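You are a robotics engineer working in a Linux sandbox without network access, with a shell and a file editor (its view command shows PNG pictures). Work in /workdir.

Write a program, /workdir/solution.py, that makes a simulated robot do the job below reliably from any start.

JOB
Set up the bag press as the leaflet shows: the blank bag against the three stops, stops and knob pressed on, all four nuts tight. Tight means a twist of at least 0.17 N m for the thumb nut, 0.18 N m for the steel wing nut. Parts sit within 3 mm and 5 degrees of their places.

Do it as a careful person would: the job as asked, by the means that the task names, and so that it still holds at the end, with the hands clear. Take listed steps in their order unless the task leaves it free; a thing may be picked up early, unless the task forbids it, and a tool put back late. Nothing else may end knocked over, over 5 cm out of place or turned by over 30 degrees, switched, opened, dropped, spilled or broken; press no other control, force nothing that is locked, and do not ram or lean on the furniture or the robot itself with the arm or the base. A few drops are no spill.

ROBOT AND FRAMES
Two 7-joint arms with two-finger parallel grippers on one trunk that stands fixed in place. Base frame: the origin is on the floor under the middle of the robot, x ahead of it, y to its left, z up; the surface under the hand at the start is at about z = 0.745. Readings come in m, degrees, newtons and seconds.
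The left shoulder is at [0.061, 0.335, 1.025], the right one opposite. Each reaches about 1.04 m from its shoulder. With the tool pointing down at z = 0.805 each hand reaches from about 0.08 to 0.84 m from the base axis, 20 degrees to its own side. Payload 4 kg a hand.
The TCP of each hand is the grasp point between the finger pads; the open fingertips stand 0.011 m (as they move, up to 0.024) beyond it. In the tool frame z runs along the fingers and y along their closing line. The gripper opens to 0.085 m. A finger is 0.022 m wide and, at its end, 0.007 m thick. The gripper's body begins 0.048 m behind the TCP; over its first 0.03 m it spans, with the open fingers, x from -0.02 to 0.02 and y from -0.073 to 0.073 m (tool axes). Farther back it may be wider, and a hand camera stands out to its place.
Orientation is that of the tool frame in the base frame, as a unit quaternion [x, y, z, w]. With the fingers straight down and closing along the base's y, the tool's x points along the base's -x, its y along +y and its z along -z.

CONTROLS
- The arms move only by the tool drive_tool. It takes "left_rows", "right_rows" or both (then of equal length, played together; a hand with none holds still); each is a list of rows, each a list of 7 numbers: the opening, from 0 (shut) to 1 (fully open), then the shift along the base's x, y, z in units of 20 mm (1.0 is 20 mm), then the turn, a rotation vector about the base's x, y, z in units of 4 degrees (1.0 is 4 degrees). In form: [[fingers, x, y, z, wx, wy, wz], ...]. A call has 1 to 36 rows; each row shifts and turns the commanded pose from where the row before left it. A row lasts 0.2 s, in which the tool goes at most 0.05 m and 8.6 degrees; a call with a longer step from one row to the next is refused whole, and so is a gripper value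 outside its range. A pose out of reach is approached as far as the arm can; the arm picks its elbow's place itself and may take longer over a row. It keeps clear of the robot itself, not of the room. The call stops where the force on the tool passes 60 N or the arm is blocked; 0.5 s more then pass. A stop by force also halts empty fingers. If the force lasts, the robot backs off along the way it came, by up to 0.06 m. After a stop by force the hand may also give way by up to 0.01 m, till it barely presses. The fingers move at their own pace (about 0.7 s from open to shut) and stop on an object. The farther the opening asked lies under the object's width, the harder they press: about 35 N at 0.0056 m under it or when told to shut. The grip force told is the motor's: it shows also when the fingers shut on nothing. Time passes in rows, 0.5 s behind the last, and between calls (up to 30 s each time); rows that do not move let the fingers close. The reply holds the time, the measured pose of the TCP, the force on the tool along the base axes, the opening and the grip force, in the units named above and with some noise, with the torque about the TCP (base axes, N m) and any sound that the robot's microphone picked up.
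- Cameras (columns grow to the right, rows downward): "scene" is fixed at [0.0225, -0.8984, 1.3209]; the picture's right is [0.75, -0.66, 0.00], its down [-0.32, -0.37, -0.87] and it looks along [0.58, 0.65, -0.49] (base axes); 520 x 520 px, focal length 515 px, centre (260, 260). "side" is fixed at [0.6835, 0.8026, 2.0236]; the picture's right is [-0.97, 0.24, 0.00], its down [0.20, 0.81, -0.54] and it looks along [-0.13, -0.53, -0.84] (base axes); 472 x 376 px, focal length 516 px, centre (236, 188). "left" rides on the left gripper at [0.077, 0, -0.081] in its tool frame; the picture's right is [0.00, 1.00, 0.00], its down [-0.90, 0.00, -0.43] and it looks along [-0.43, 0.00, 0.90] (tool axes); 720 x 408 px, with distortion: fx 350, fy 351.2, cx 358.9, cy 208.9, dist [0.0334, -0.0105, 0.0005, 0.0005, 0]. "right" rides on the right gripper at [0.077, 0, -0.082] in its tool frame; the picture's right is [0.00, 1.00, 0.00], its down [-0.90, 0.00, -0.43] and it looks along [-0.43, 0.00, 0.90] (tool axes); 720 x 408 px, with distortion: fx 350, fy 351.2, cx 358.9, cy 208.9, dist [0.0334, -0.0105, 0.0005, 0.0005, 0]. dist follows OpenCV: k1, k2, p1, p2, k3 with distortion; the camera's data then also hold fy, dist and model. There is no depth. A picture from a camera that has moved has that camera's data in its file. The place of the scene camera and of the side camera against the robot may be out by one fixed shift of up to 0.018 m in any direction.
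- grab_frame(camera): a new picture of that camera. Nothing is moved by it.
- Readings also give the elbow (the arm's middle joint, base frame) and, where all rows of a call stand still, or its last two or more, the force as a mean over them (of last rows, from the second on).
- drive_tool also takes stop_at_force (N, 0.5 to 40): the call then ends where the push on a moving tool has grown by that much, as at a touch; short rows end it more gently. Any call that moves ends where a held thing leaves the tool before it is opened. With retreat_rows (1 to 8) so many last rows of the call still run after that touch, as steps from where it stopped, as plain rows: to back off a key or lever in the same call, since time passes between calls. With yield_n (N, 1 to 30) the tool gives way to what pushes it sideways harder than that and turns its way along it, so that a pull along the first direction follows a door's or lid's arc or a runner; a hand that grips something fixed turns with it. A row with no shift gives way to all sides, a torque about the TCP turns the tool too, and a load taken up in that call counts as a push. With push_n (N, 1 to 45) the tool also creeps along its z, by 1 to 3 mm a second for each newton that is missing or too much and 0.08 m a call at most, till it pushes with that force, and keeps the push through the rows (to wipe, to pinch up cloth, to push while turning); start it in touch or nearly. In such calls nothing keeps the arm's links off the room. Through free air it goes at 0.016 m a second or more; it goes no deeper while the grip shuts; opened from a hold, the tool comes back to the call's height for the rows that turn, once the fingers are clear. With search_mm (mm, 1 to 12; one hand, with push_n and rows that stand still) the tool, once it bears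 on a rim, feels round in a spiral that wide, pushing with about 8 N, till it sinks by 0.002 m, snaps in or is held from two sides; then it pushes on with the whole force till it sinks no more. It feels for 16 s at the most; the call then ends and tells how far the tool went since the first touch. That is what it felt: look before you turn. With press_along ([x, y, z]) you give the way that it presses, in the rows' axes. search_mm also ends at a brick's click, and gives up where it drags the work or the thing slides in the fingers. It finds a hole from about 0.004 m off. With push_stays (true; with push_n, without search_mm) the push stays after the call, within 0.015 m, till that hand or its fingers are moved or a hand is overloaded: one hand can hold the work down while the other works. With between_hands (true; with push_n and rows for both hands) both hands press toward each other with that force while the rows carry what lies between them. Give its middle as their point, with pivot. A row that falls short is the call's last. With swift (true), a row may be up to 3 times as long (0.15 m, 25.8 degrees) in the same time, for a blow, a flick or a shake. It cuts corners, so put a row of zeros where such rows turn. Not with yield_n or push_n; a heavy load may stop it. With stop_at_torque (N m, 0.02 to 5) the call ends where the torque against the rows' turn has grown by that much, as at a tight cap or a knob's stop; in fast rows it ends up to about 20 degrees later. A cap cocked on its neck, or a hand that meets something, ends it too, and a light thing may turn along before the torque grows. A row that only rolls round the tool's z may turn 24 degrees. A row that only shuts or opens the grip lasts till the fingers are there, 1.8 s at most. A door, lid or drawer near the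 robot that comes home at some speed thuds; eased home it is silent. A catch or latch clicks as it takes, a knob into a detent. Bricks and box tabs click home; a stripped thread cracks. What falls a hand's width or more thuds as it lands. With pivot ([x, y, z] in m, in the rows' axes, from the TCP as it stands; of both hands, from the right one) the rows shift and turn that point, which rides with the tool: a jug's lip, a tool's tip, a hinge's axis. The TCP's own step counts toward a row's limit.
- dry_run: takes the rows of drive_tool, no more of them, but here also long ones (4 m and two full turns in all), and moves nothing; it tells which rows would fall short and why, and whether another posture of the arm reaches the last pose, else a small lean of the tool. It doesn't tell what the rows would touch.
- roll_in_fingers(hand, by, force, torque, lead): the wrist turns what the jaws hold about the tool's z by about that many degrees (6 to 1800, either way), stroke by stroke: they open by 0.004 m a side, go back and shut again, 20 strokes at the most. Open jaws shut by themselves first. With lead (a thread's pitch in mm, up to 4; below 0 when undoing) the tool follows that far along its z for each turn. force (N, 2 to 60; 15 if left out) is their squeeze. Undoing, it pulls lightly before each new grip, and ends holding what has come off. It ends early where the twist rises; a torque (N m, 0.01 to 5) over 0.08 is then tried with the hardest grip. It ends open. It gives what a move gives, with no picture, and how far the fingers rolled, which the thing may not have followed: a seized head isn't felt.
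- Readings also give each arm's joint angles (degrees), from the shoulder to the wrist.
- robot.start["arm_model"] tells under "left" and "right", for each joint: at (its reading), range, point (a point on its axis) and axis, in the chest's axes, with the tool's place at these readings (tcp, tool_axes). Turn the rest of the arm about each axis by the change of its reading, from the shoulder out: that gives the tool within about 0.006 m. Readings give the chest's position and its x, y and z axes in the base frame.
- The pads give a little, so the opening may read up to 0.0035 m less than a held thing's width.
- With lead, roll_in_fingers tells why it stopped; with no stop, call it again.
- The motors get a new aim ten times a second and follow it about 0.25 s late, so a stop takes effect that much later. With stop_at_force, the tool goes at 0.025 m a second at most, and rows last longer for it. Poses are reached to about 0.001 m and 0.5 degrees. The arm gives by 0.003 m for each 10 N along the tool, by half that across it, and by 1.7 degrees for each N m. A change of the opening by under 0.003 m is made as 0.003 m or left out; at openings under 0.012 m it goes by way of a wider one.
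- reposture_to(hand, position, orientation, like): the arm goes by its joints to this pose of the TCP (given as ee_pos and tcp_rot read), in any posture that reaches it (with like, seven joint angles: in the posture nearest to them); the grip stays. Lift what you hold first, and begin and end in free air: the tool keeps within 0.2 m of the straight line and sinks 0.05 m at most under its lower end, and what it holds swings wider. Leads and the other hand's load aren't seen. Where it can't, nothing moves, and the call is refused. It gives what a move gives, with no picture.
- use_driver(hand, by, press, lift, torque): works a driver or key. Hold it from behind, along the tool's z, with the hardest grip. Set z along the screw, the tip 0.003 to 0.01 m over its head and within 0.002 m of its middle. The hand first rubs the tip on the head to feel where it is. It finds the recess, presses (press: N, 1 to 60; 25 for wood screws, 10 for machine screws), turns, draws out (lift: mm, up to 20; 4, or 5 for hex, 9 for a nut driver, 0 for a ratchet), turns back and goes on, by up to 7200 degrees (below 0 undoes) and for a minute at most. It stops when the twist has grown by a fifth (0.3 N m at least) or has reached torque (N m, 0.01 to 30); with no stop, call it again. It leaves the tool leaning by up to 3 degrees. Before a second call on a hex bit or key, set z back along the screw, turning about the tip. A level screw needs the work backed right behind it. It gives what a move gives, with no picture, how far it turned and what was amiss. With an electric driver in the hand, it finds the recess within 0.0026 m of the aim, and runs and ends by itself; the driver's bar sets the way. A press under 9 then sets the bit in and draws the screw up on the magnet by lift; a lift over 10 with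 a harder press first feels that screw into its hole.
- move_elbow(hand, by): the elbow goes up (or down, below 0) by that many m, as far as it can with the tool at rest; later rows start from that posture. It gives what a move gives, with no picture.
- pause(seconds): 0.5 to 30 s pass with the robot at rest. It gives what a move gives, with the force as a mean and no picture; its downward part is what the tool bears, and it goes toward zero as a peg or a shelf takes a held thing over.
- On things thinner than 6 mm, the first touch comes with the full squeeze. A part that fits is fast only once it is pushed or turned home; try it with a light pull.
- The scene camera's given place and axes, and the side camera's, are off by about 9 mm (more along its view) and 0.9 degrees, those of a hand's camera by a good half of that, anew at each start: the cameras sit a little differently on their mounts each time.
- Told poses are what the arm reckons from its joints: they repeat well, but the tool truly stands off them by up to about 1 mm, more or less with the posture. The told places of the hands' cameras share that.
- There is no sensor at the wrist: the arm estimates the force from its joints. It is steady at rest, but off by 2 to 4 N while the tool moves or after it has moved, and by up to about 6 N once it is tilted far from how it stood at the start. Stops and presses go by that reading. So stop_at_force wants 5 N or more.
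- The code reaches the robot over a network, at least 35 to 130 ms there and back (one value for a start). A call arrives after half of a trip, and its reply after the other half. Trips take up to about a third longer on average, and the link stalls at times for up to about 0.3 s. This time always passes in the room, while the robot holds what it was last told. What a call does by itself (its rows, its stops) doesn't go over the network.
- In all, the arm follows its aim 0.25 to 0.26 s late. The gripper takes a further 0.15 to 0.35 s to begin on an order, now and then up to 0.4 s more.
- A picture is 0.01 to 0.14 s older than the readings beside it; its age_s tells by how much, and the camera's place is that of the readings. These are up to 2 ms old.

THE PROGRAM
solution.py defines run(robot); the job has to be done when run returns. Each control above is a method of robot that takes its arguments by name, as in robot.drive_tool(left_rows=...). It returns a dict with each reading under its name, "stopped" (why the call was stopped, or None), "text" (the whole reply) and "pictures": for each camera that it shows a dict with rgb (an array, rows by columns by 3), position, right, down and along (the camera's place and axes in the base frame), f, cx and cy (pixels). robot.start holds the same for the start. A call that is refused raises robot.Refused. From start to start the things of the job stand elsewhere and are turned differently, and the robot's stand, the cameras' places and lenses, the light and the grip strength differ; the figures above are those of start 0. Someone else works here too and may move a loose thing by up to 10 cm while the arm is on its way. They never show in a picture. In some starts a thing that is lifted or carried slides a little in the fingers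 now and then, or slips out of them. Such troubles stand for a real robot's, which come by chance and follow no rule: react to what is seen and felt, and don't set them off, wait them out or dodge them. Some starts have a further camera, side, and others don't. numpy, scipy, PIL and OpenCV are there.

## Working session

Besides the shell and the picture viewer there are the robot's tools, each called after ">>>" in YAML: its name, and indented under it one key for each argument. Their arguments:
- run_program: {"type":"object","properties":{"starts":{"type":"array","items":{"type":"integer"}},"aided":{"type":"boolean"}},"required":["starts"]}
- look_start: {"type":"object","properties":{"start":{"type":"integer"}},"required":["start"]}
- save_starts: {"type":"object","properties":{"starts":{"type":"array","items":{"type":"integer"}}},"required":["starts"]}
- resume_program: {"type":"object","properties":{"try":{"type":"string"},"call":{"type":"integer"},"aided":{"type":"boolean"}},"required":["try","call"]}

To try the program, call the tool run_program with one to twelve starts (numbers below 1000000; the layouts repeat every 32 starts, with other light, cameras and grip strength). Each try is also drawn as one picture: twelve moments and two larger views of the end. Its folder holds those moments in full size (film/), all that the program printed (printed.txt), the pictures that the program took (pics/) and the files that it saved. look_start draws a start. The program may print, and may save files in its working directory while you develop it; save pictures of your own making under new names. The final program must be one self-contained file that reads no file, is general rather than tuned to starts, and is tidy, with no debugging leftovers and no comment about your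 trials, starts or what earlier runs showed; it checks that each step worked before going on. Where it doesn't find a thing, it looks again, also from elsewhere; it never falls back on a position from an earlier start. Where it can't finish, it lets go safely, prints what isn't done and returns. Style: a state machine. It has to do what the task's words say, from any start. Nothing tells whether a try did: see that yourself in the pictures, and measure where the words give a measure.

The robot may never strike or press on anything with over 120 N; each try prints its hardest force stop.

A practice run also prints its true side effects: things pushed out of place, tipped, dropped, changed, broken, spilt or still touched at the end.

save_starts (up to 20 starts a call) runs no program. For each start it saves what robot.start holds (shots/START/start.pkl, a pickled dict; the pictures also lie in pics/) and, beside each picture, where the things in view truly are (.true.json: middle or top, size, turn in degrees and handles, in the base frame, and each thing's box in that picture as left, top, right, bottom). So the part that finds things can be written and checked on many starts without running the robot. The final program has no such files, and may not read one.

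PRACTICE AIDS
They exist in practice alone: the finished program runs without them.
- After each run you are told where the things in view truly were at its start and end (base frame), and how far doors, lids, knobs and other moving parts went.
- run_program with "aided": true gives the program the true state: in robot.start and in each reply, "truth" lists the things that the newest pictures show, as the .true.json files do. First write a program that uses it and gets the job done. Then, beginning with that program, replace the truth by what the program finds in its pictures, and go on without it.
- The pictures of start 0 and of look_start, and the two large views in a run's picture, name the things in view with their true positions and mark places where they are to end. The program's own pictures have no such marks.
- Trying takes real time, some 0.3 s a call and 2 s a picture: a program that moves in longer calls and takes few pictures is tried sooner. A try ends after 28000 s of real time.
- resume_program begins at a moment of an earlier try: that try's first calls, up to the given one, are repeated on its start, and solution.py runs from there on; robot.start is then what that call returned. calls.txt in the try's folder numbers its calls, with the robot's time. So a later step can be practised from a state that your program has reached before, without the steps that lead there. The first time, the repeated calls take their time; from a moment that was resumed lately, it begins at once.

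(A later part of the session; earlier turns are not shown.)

View /workdir/tmp/a.png

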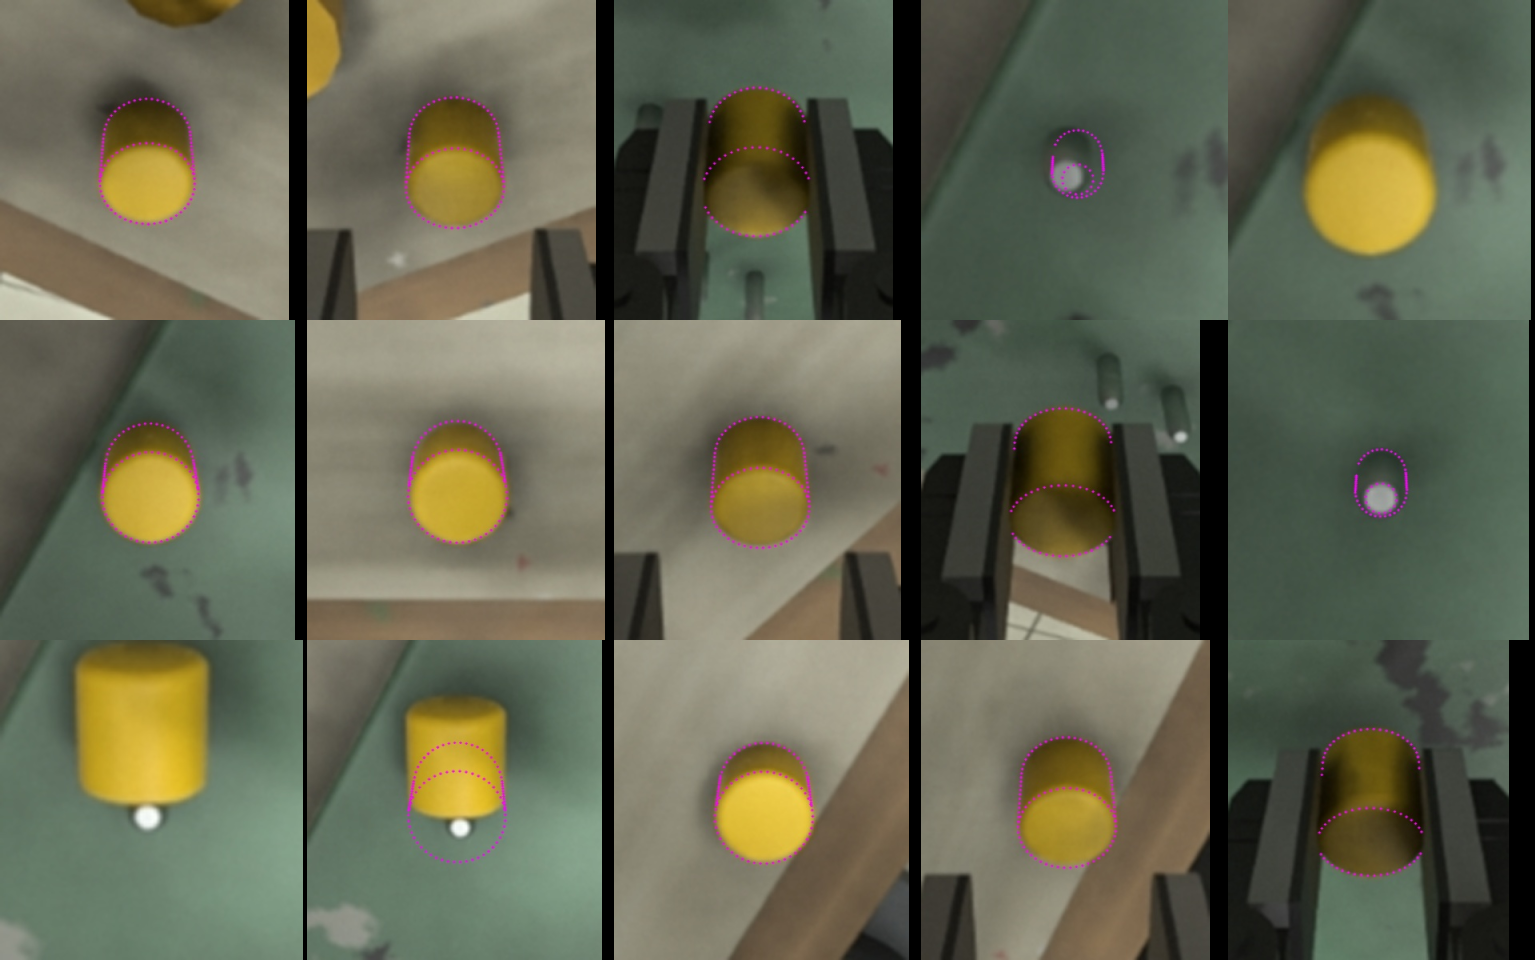

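```bash
cd /workdir && for r in 74 94; do echo == $r; grep "^   \(held\|base\|seat\|check\|pregrasp\|touch\|HEARD\|gripped\)\|^grasp" runs/019_start$r/log.txt | sed 's/stopped in row.*//' | cut -c1-130 | awk '/^grasp/{printf "\n%s %s %s:",$2,$3,$NF; next} {sub(/^ +/,""); printf " | %s",$0}' | sed 's/\([0-9]\.[0-9]\)[0-9]*/\1/g; s/-0\.0\b/0/g; s/-0\b\([^.]\)/0\1/g; s/\b0\.0\b/0/g' | cut -c1-520; done
```

```text
== 74

stop #41 right: | pregrasp [0.3 0.3 0] [0 0 0] (55.0 77.9) 0.6 | gripped 0 0 [-1.2 -0.7 -0.6] | held ([0.9 0 0] [0 0 0]) ([-1.5 0 3.5] [0 6.9 0]) (0.3 0.6) | base [-0.2 -0.6 0] pins [-0.7 -1.6 0] (49.0 62.2)
stop #64 right: | pregrasp [0.2 0.2 0] [0 0 0] (54.3 77.9) 0.6 | gripped 0 0 [-0.3 0.4 0] | held ([1.0 0 0] [0 0 0]) ([0.1 0 1.8] [0 -2.6 0]) (0.3 0.6) | base [-0.4 -0.6 0] pins [-0.8 -1.6 0] (48.5 62.2) | seat [0.5 -0.7 -0.2] [1.6 -1.5 -0.6]  | touch [0.5 0.3 1.7] [-0.8 0.1 2.7]  | HEARD heard: snap | touch [0.6 0.5 0.6] [1.2 -2.2 3.1]  | base [0.8 -1.5 0] pins [0.8 -1.5 0] (0 0) | check [-1.7 0 -1.8] [0.5 0 2.5] 1.1 0.7
stop #92 right: | pregrasp [0.1 0.3 0] [0 0 0] (50.1 77.9) 0.6 | gripped 0 0 [0.7 0.9 -1.2] | held ([0.1 0 0] [0 0 0]) ([0.7 0 2.1] [0 -1.1 0]) (0.1 0.7) | base [0.1 -0.8 0] pins [-0.5 -1.6 0] (51.9 62.2) | seat [0.6 0.4 -0.6] [0 0 0.4]  | touch [0.3 -0.3 1.7] [-0.3 0.8 1.3]  | HEARD heard: snap | touch [-0.2 0.3 0.8] [-3.3 -2.1 4.8]  | base [0.5 -0.8 0] pins [0.5 -0.8 0] (0 0) | check [-1.2 -0.7 -1.3] [0.2 0.1 -0.3] 1.1 0.7
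stop #120 right: | pregrasp [0 0.3 0] [0 0 0] (60.0 77.9) 0.7 | gripped 0 0 [-0.1 -1.0 -1.6] | held ([1.3 0 0] [0 0 0]) ([-1.3 0 3.8] [0 6.7 0]) (0.3 0.6) | base [0.3 -0.8 0] pins [-0.1 -1.3 0] (34.1 62.2) | seat [-0.8 -1.9 -2.9] [0.6 0.3 0.4] None | touch [0.3 0.5 1.8] [-0.4 0.8 -0.1]  | HEARD heard: snap | touch [1.5 -0.2 0.4] [-1.9 -0.6 4.8]  | base [0.8 -1.2 0] pins [0.8 -1.2 0] (0 0) | check [-0.9 -0.1 -1.1] [0.1 0.1 0.2] 1.1 0.8
rest #148 right: | pregrasp [0.1 0 0] [0 0 0] (144.5 212.1) 0.6 | gripped 0 0 [0.1 -0.8 -0.2] | held ([0.5 0 0] [0 0 0]) ([0 0 1.0] [0 -0.4 0]) (0.5 0.6) | base [0 -0.3 0] pins [-0.5 -1.1 0] (77.0 132.4) | seat [1.7 -0.5 0.2] [0.3 0.1 0.1]  | base [0.3 -0.5 0] pins [0.3 -0.5 0] (0 0) | check [-0.1 -0.7 -0.4] [-0.1 0 0.1] 1.1 0.7
rest #169 right: | pregrasp [0.1 0 0] [0 0 0] (157.9 212.1) 0.7 | gripped 0 0 [-0.5 -0.5 -0.6] | held ([0.5 0 0] [0 0 0]) ([0 0 0.6] [0 0.6 0]) (0.6 0.6) | base [0.3 -0.4 0] pins [0 -1.2 0] (103.7 133.8) | seat [1.6 0 -0.2] [0.3 0.5 1.0] None | base [0.5 -0.7 0] pins [0.5 -0.7 0] (0 0) | check [-0.8 0.1 -1.0] [0.1 -0.5 0.9] 1.2 0.8
hinge block right: | pregrasp [0.1 0.5 0] [0 0 0] (171.3 238.5) 0.7 | gripped 0 0 [0.3 0.1 -1.0] | held ([1.4 0 0] [0 0 0]) ([0.9 0 0.5] [0 0.3 0]) (0.5 0.6) | base [-0.9 0 0] pins [-1.7 1.2 0] (94.2 254.1) | seat [2.8 -2.6 0.5] [0.4 0.2 0]  | base [-0.4 -0.7 0] pins [-0.3 -1.0 0] (125.0 242.7) | check [-0.1 -0.3 -0.5] [0.7 -1.1 -0.5] 1.0 0.6
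hinge block right: | pregrasp [-0.1 0.4 0] [0 0 0] (155.6 216.4) 0.7 | gripped 0 0 [-0.3 0.6 1.1] | held ([0.6 0 0] [0 0 0]) ([-0.6 0 1.5] [0 0.7 0]) (0.5 0.7) | base [-0.4 -0.3 0] pins [-0.4 -0.8 0] (161.7 263.8) | seat [-1.6 -0.4 -0.8] [-0.3 -2.3 0.5] None | base [-0.5 -0.7 0] pins [-0.7 -1.4 0] (153.0 255.4) | check [-1.4 0.1 -1.4] [-0.1 -0.6 0.5] 1.0 0.6
hinge bar left: | pregrasp [-0.2 0 0] [0 0 0] (227.9 257.9) 0.8 | gripped 0 0 [-0.3 -1.0 -1.4] | held ([-0.1 0 0] [0 0 0]) ([-0.1 0 0.1] [0 0 0]) (0.7 0.7) | seat [-2.4 -2.3 -0.9] [0.4 0.3 0]  | check [-3.6 -0.7 0.1] [0.3 -0.2 0] 1.2 0.8 | check [-3.3 -0.9 -1.3] [0 0.2 0] 1.2 0.8 | check [-3.4 -0.7 0] [0.2 0 0] 1.1 0.8
== 94

stop #43 left: | pregrasp [0.2 0.1 0] [0 0 0] (44.6 77.9) 0.5 | gripped 0 0 [-1.8 -1.7 0.6] | held ([-0.3 0 0] [0 0 0]) ([-3.3 0 4.6] [0 5.9 0]) (0.3 0.5) | base [0.7 -0.8 0] pins [1.0 -0.6 0] (12.6 62.2) | seat [-5.5 0.8 -3.0] [0 -0.2 -0.6]  | touch [0.3 0.3 1.5] [1.4 -0.3 0.8]  | HEARD heard: snap | touch [1.1 -0.8 0.2] [-0.8 -0.2 3.4]  | base [0.2 -1.4 0] pins [0.2 -1.4 0] (0 0) | check [-1.6 -0.4 -1.5] [0.8 0 -1.5] 1.1 0.8
stop #72 left: | pregrasp [0.6 0 0] [0 0 0] (46.1 76.4) 0.5 | gripped 0 0 [0 -1.1 -2.1] | held ([-0.4 0 0] [0 0 0]) ([-1.8 0 2.1] [0 -0.4 0]) (0.5 0.6) | base [-1.1 -0.5 0] pins [-1.2 -0.4 0] (27.0 55.5) | seat [-1.1 1.5 -1.4] [-1.5 -1.4 0]  | touch [0.4 0 1.5] [0.7 1 1.5]  | HEARD heard: snap | touch [0 -0.2 0.4] [-1.5 -0.4 0.9]  | base [-1.3 -0.7 0] pins [-1.3 -0.7 0] (0 0) | check [-0.7 -0.3 -1.6] [0.6 0 0] 1.2 0.8
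stop #100 left: | pregrasp [1.0 0 0] [0 0 0] (46.2 77.9) 0.5 | gripped 0 0 [0.4 0.1 -0.7] | held ([-0.4 0 0] [0 0 0]) ([-2.5 0 2.8] [0 -0.9 0]) (0.4 0.6) | base [-1.0 -0.9 0] pins [-1.8 -0.2 0] (27.9 53.9) | seat [0 0.8 -3.4] [-1.2 -1.1 0]  | touch [0 -0.4 1.4] [-0.4 0.3 1.8]  | HEARD heard: snap | touch [-0.2 0.2 0.4] [-1.9 1.8 3.8]  | base [-1.3 0.8 0] pins [-1.3 0.8 0] (0 0) | check [-0.4 -1.8 -2.1] [0.3 0 0.7] 1.2 0.8
rest #129 right: | pregrasp [-0.1 0.4 0] [0 0 -0.1] (159.1 212.1) 0.7 | gripped 0 0 [-0.6 0.3 1.0] | held ([-1.0 0 0] [0 0 0]) ([-1.6 0 0.9] [0 -0.1 0]) (0.6 0.7) | base [0.4 0.2 0] pins [0 -0.3 0] (89.1 132.4) | seat [-1.8 -0.4 0.2] [0 -1.2 -0.4] None | base [0.7 -0.6 0] pins [0.7 -0.6 0] (0 0) | check [-0.9 0.2 -1.5] [0 -0.6 -0.2] 1.1 0.7
rest #151 right: | pregrasp [0.2 -0.3 0] [0 0 0.1] (138.9 190.3) 0.7 | gripped 0 0 [-0.7 0.3 -0.3] | held ([1.0 0 0] [0 0 0]) ([-1.0 0 2.4] [0 -1.3 0]) (0.5 0.6) | base [0 -0.9 0] pins [-0.2 -0.3 0] (77.5 132.4) | seat [-0.3 -0.1 -1.5] [-0.1 -0.4 0]  | base [0.3 -0.1 0] pins [0.3 -0.1 0] (0 0) | check [-0.4 0.4 -1.0] [0 0.1 -0.1] 1.2 0.7
hinge block right: | pregrasp [-0.9 0.9 0] [0 0 -0.1] (184.3 272.0) 0.6 | gripped 0 0 [0.5 -0.2 0.2] | held ([-0.5 0 0] [0 0 0]) ([-2.2 0 1.9] [0 -0.4 0]) (0.4 0.5) | base [-1.3 -0.2 0] pins [-0.8 0.1 0] (115.6 262.1) | seat [-1.5 -0.2 -0.2] [-0.3 0 0.3]  | base [0.1 0.3 0] pins [-0.6 0.4 0] (179.8 255.3) | check [-1.0 -0.3 -0.9] [0 -1.0 0.6] 1.0 0.6
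hinge block right: | pregrasp [0 0.4 0] [0 0 0] (178.7 273.0) 0.6 | gripped 0 0 [-0.5 0.2 -0.1] | held ([-0.8 0 0] [0 0 0]) ([1.9 0 -2.8] [0 1.7 0]) (0.4 0.5) | base [-0.8 -0.5 0] pins [-0.6 -0.7 0] (133.4 263.8) | seat [-1.3 -0.3 0.2] [-0.2 0.5 0]  | base [-0.3 -1.2 0] pins [-0.3 -1.1 0] (150.0 244.1) | check [-0.6 0.4 -0.7] [-0.2 -1.1 -0.2] 1.0 0.6
hinge bar right: | pregrasp [0.2 -0.4 0] [0 0 0] (228.0 385.3) 0.5 | gripped 0 0 [2.0 1.2 6.0] | held ([0 0 0] [0 0 0]) ([-1.4 0 -9.2] [0 -0.2 0]) (0.1 0.6) | seat [-4.3 -2.4 0.1] [0.6 0 0]  | check [-3.0 -1.8 -0.2] [0.3 0.3 0] 0.9 0.6 | check [-2.6 -2.1 0.4] [0 0.3 0] 1.0 0.6 | check [-2.8 -1.9 0.8] [-0.1 0.1 0] 1.0 0.6 | check [-2.9 -2.1 -0.4] [0.4 0.3 0] 1.0 0.6
```

```bash
cd /workdir && sed -n 36,52p runs/019_start74/log.txt | cut -c1-200; sed -n 172,232p runs/019_start74/log.txt | cut -c1-200; sed -n 68,78p runs/019_start94/log.txt | cut -c1-200
```

```text
   pregrasp [0.311 0.334 -0] [0 0 -0.004] (55.0 77.9) 0.68
   gripped 0.018 0.018 [-1.208 -0.74 -0.644]
carry stop #47 t118 v3 right
   held ([0.914 0.001 0] [-0 0.001 -0]) ([-1.51 -0.003 3.5] [0.001 6.9 -0]) (0.372 0.686)
   base [-0.206 -0.636 0.001] pins [-0.731 -1.633 0.001] (49.0 62.2)
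seat stop #49 t122 v5 right
   go failed False None [0.047 0.027 0.001]
   reposture_to None
   go failed False None [0.129 0.493 -0.287]
   reposture_to None
   go failed False None [0.13 0.493 -0.288]
   reposture_to None
   TROUBLE the arm found no way
recover stop #55 t132 v5 right
set_down stop #56 t134 v5 right
   set down [-0.305 -0.505 -0.475] None
choose stop #60 t143 v5 right
choose hinge block #207 t397 v41 right
inspect hinge block #207 t397 v41 right
   move_elbow 0.019
   inspect hinge block (hinge block [0.552 -0.528 0.091] [0.777 -0.306 0.754] 23.5 0 1.271)
plan hinge block #212 t404 v42 right
   transfer right final 1.026 w 24.0 pick [0.774 -0.299 0.785] 113.5 [-4.6 -1.993 0] put [0.675 -0.096 0.803] -0.074 [0.006 5.0 -0]
grasp hinge block #212 t404 v42 right
   go failed False None [-0.035 -0.001 -0.044]
   reposture_to None
   pregrasp [-0.189 0.443 -0.001] [-0 -0 -0.068] (155.6 216.4) 0.709
   gripped 0.024 0.024 [-0.3 0.653 1.167]
carry hinge block #220 t422 v43 right
   held ([0.682 -0.003 0.001] [-0 0.011 -0.001]) ([-0.683 -0.015 1.536] [-0.002 0.719 -0.005]) (0.5 0.747)
   base [-0.44 -0.377 0] pins [-0.478 -0.863 0] (161.7 263.8)
seat hinge block #222 t427 v45 right
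   seat [-1.636 -0.474 -0.825] [-0.324 -2.3 0.559] None
fasten hinge block #227 t453 v45 right
check hinge block #227 t453 v45 right
   base [-0.579 -0.746 0] pins [-0.711 -1.485 -0] (153.0 255.4)
   check [-1.414 0.177 -1.449] [-0.133 -0.667 0.574] 1.093 0.699
choose hinge bar #231 t456 v47 right
inspect hinge bar #231 t456 v47 right
   inspect hinge bar (hinge bar [0.576 0.374 -0.725] [0.54 0.224 0.753] -176.2 0.382 1.161)
plan hinge bar #236 t465 v48 left
   transfer left final 0.272 w 16.0 pick [0.54 0.216 0.783] 3.8 [-0.381 0.034 0] put [0.652 0.022 0.802] 89.9 [0 -0 0]
grasp hinge bar #236 t465 v48 left
   pregrasp [-0.259 0.054 -0.001] [0.001 -0.002 0.006] (227.9 257.9) 0.873
   gripped 0.016 0.016 [-0.301 -1.057 -1.473]
carry hinge bar #242 t475 v49 left
   held ([-0.151 0.034 0] [-0.001 -0.008 0.005]) ([-0.171 0.024 0.119] [-0.003 0.028 0.022]) (0.79 0.796)
seat hinge bar #244 t478 v50 left
   seat [-2.4 -2.3 -0.907] [0.479 0.323 -0.049] stopped in row 2 (left hand): sank
fasten hinge bar #249 t490 v50 left
check hinge bar #249 t490 v50 left
   go failed True None [-0.009 0.011 0.105]
   move_elbow 0.141
   go failed True None [-0.009 0.011 0.105]
   move_elbow 0.141
   reposture_to None
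   check [-3.6 -0.784 0.195] [0.383 -0.229 0.027] 1.206 0.864
   TROUBLE it does not sit at its place
recover hinge bar #261 t513 v51 left
choose hinge bar #261 t513 v51 left
inspect hinge bar #261 t513 v51 left
   inspect hinge bar (hinge bar [-0.817 1.192 0.067] [0.641 0.021 0.771] -90.2 0.125 1.208)
fasten hinge bar #265 t516 v52 left
check hinge bar #265 t516 v52 left
   check [-3.3 -0.902 -1.346] [-0.011 0.244 -0.014] 1.202 0.859
   TROUBLE it does not sit at its place
recover hinge bar #269 t528 v53 left
choose hinge bar #269 t528 v53 left
inspect hinge bar #269 t528 v53 left
   inspect hinge bar (hinge bar [0.028 0.123 0.743] [0.641 0.021 0.772] -90.1 0.191 1.197)
fasten hinge bar #273 t530 v54 left
check hinge bar #273 t530 v54 left
   check [-3.4 -0.739 0.095] [0.259 -0.085 0.021] 1.179 0.837
   TROUBLE it does not sit at its place
fasten stop #85 t200 v11 left
press stop #85 t200 v11 left
   touch [0.452 -0.023 1.571] [0.7 1 1.5] stopped in row 10 (left hand): the force on the tool changed by as much as was asked; the commanded pose now lies on the row's line, as far along as the tool 
   HEARD heard: snap
   pressed [0.352 -0.223 -0.129] [-3.2 6.8 30.5] None  of: [200.0, -270.0] / chest position: [-0.0004, -0.0, 1.0246] / chest axes: [[1.0, 0.0, 0.0005], [0.0, 1.0, -0.0001], [-0.0005, 0.0001, 1.0]] / h
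   STOPPED stopped in row 6 (left hand): the force on the tool passed its limit at 61 N (the readings are from after the stop)
   pressed [1.052 -0.323 0.371] [-0.8 -0.4 3.3] stopped in row 6 (left hand): the force on the tool passed its limit at 61 N (the readings are from after the stop) n row 6 (left hand): the force on th
   touch [0.052 -0.223 0.471] [-1.5 -0.4 0.9] stopped in row 5 (left hand): the force on the tool changed by as much as was asked; the commanded pose now lies on the row's line, as far along as the to
check stop #92 t211 v11 left
   base [-1.322 -0.774 -0.005] pins [-1.322 -0.774 -0.005] (0 0)
   check [-0.772 -0.355 -1.688] [0.677 -0.041 -0.002] 1.241 0.863
```

```bash
cd /workdir && wc -l src/*.py exp/*.py && ls runs | tail -20
```

```text
   399 src/a_geom.py
   110 src/b_shapes.py
   135 src/b_things.py
   150 src/c_arm.py
   125 src/d_calib.py
   166 src/e_find.py
   298 src/f_world.py
   346 src/g_plan.py
   581 src/h_job.py
    10 exp/arm1.py
    92 exp/devwrap.py
    10 exp/p1.py
    12 exp/p2.py
    16 exp/p3.py
    13 exp/p4.py
    25 exp/p5.py
    27 exp/survey.py
    26 exp/tour.py
  2541 total
009_start63
010_start59
011_start59
012_start59
013_start59
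014_start59
015_start59
016_start59
017_start59
018_start64
018_start68
018_start74
018_start79
018_start85
018_start87
018_start94
018_start95
019_start74
019_start85
019_start94
```

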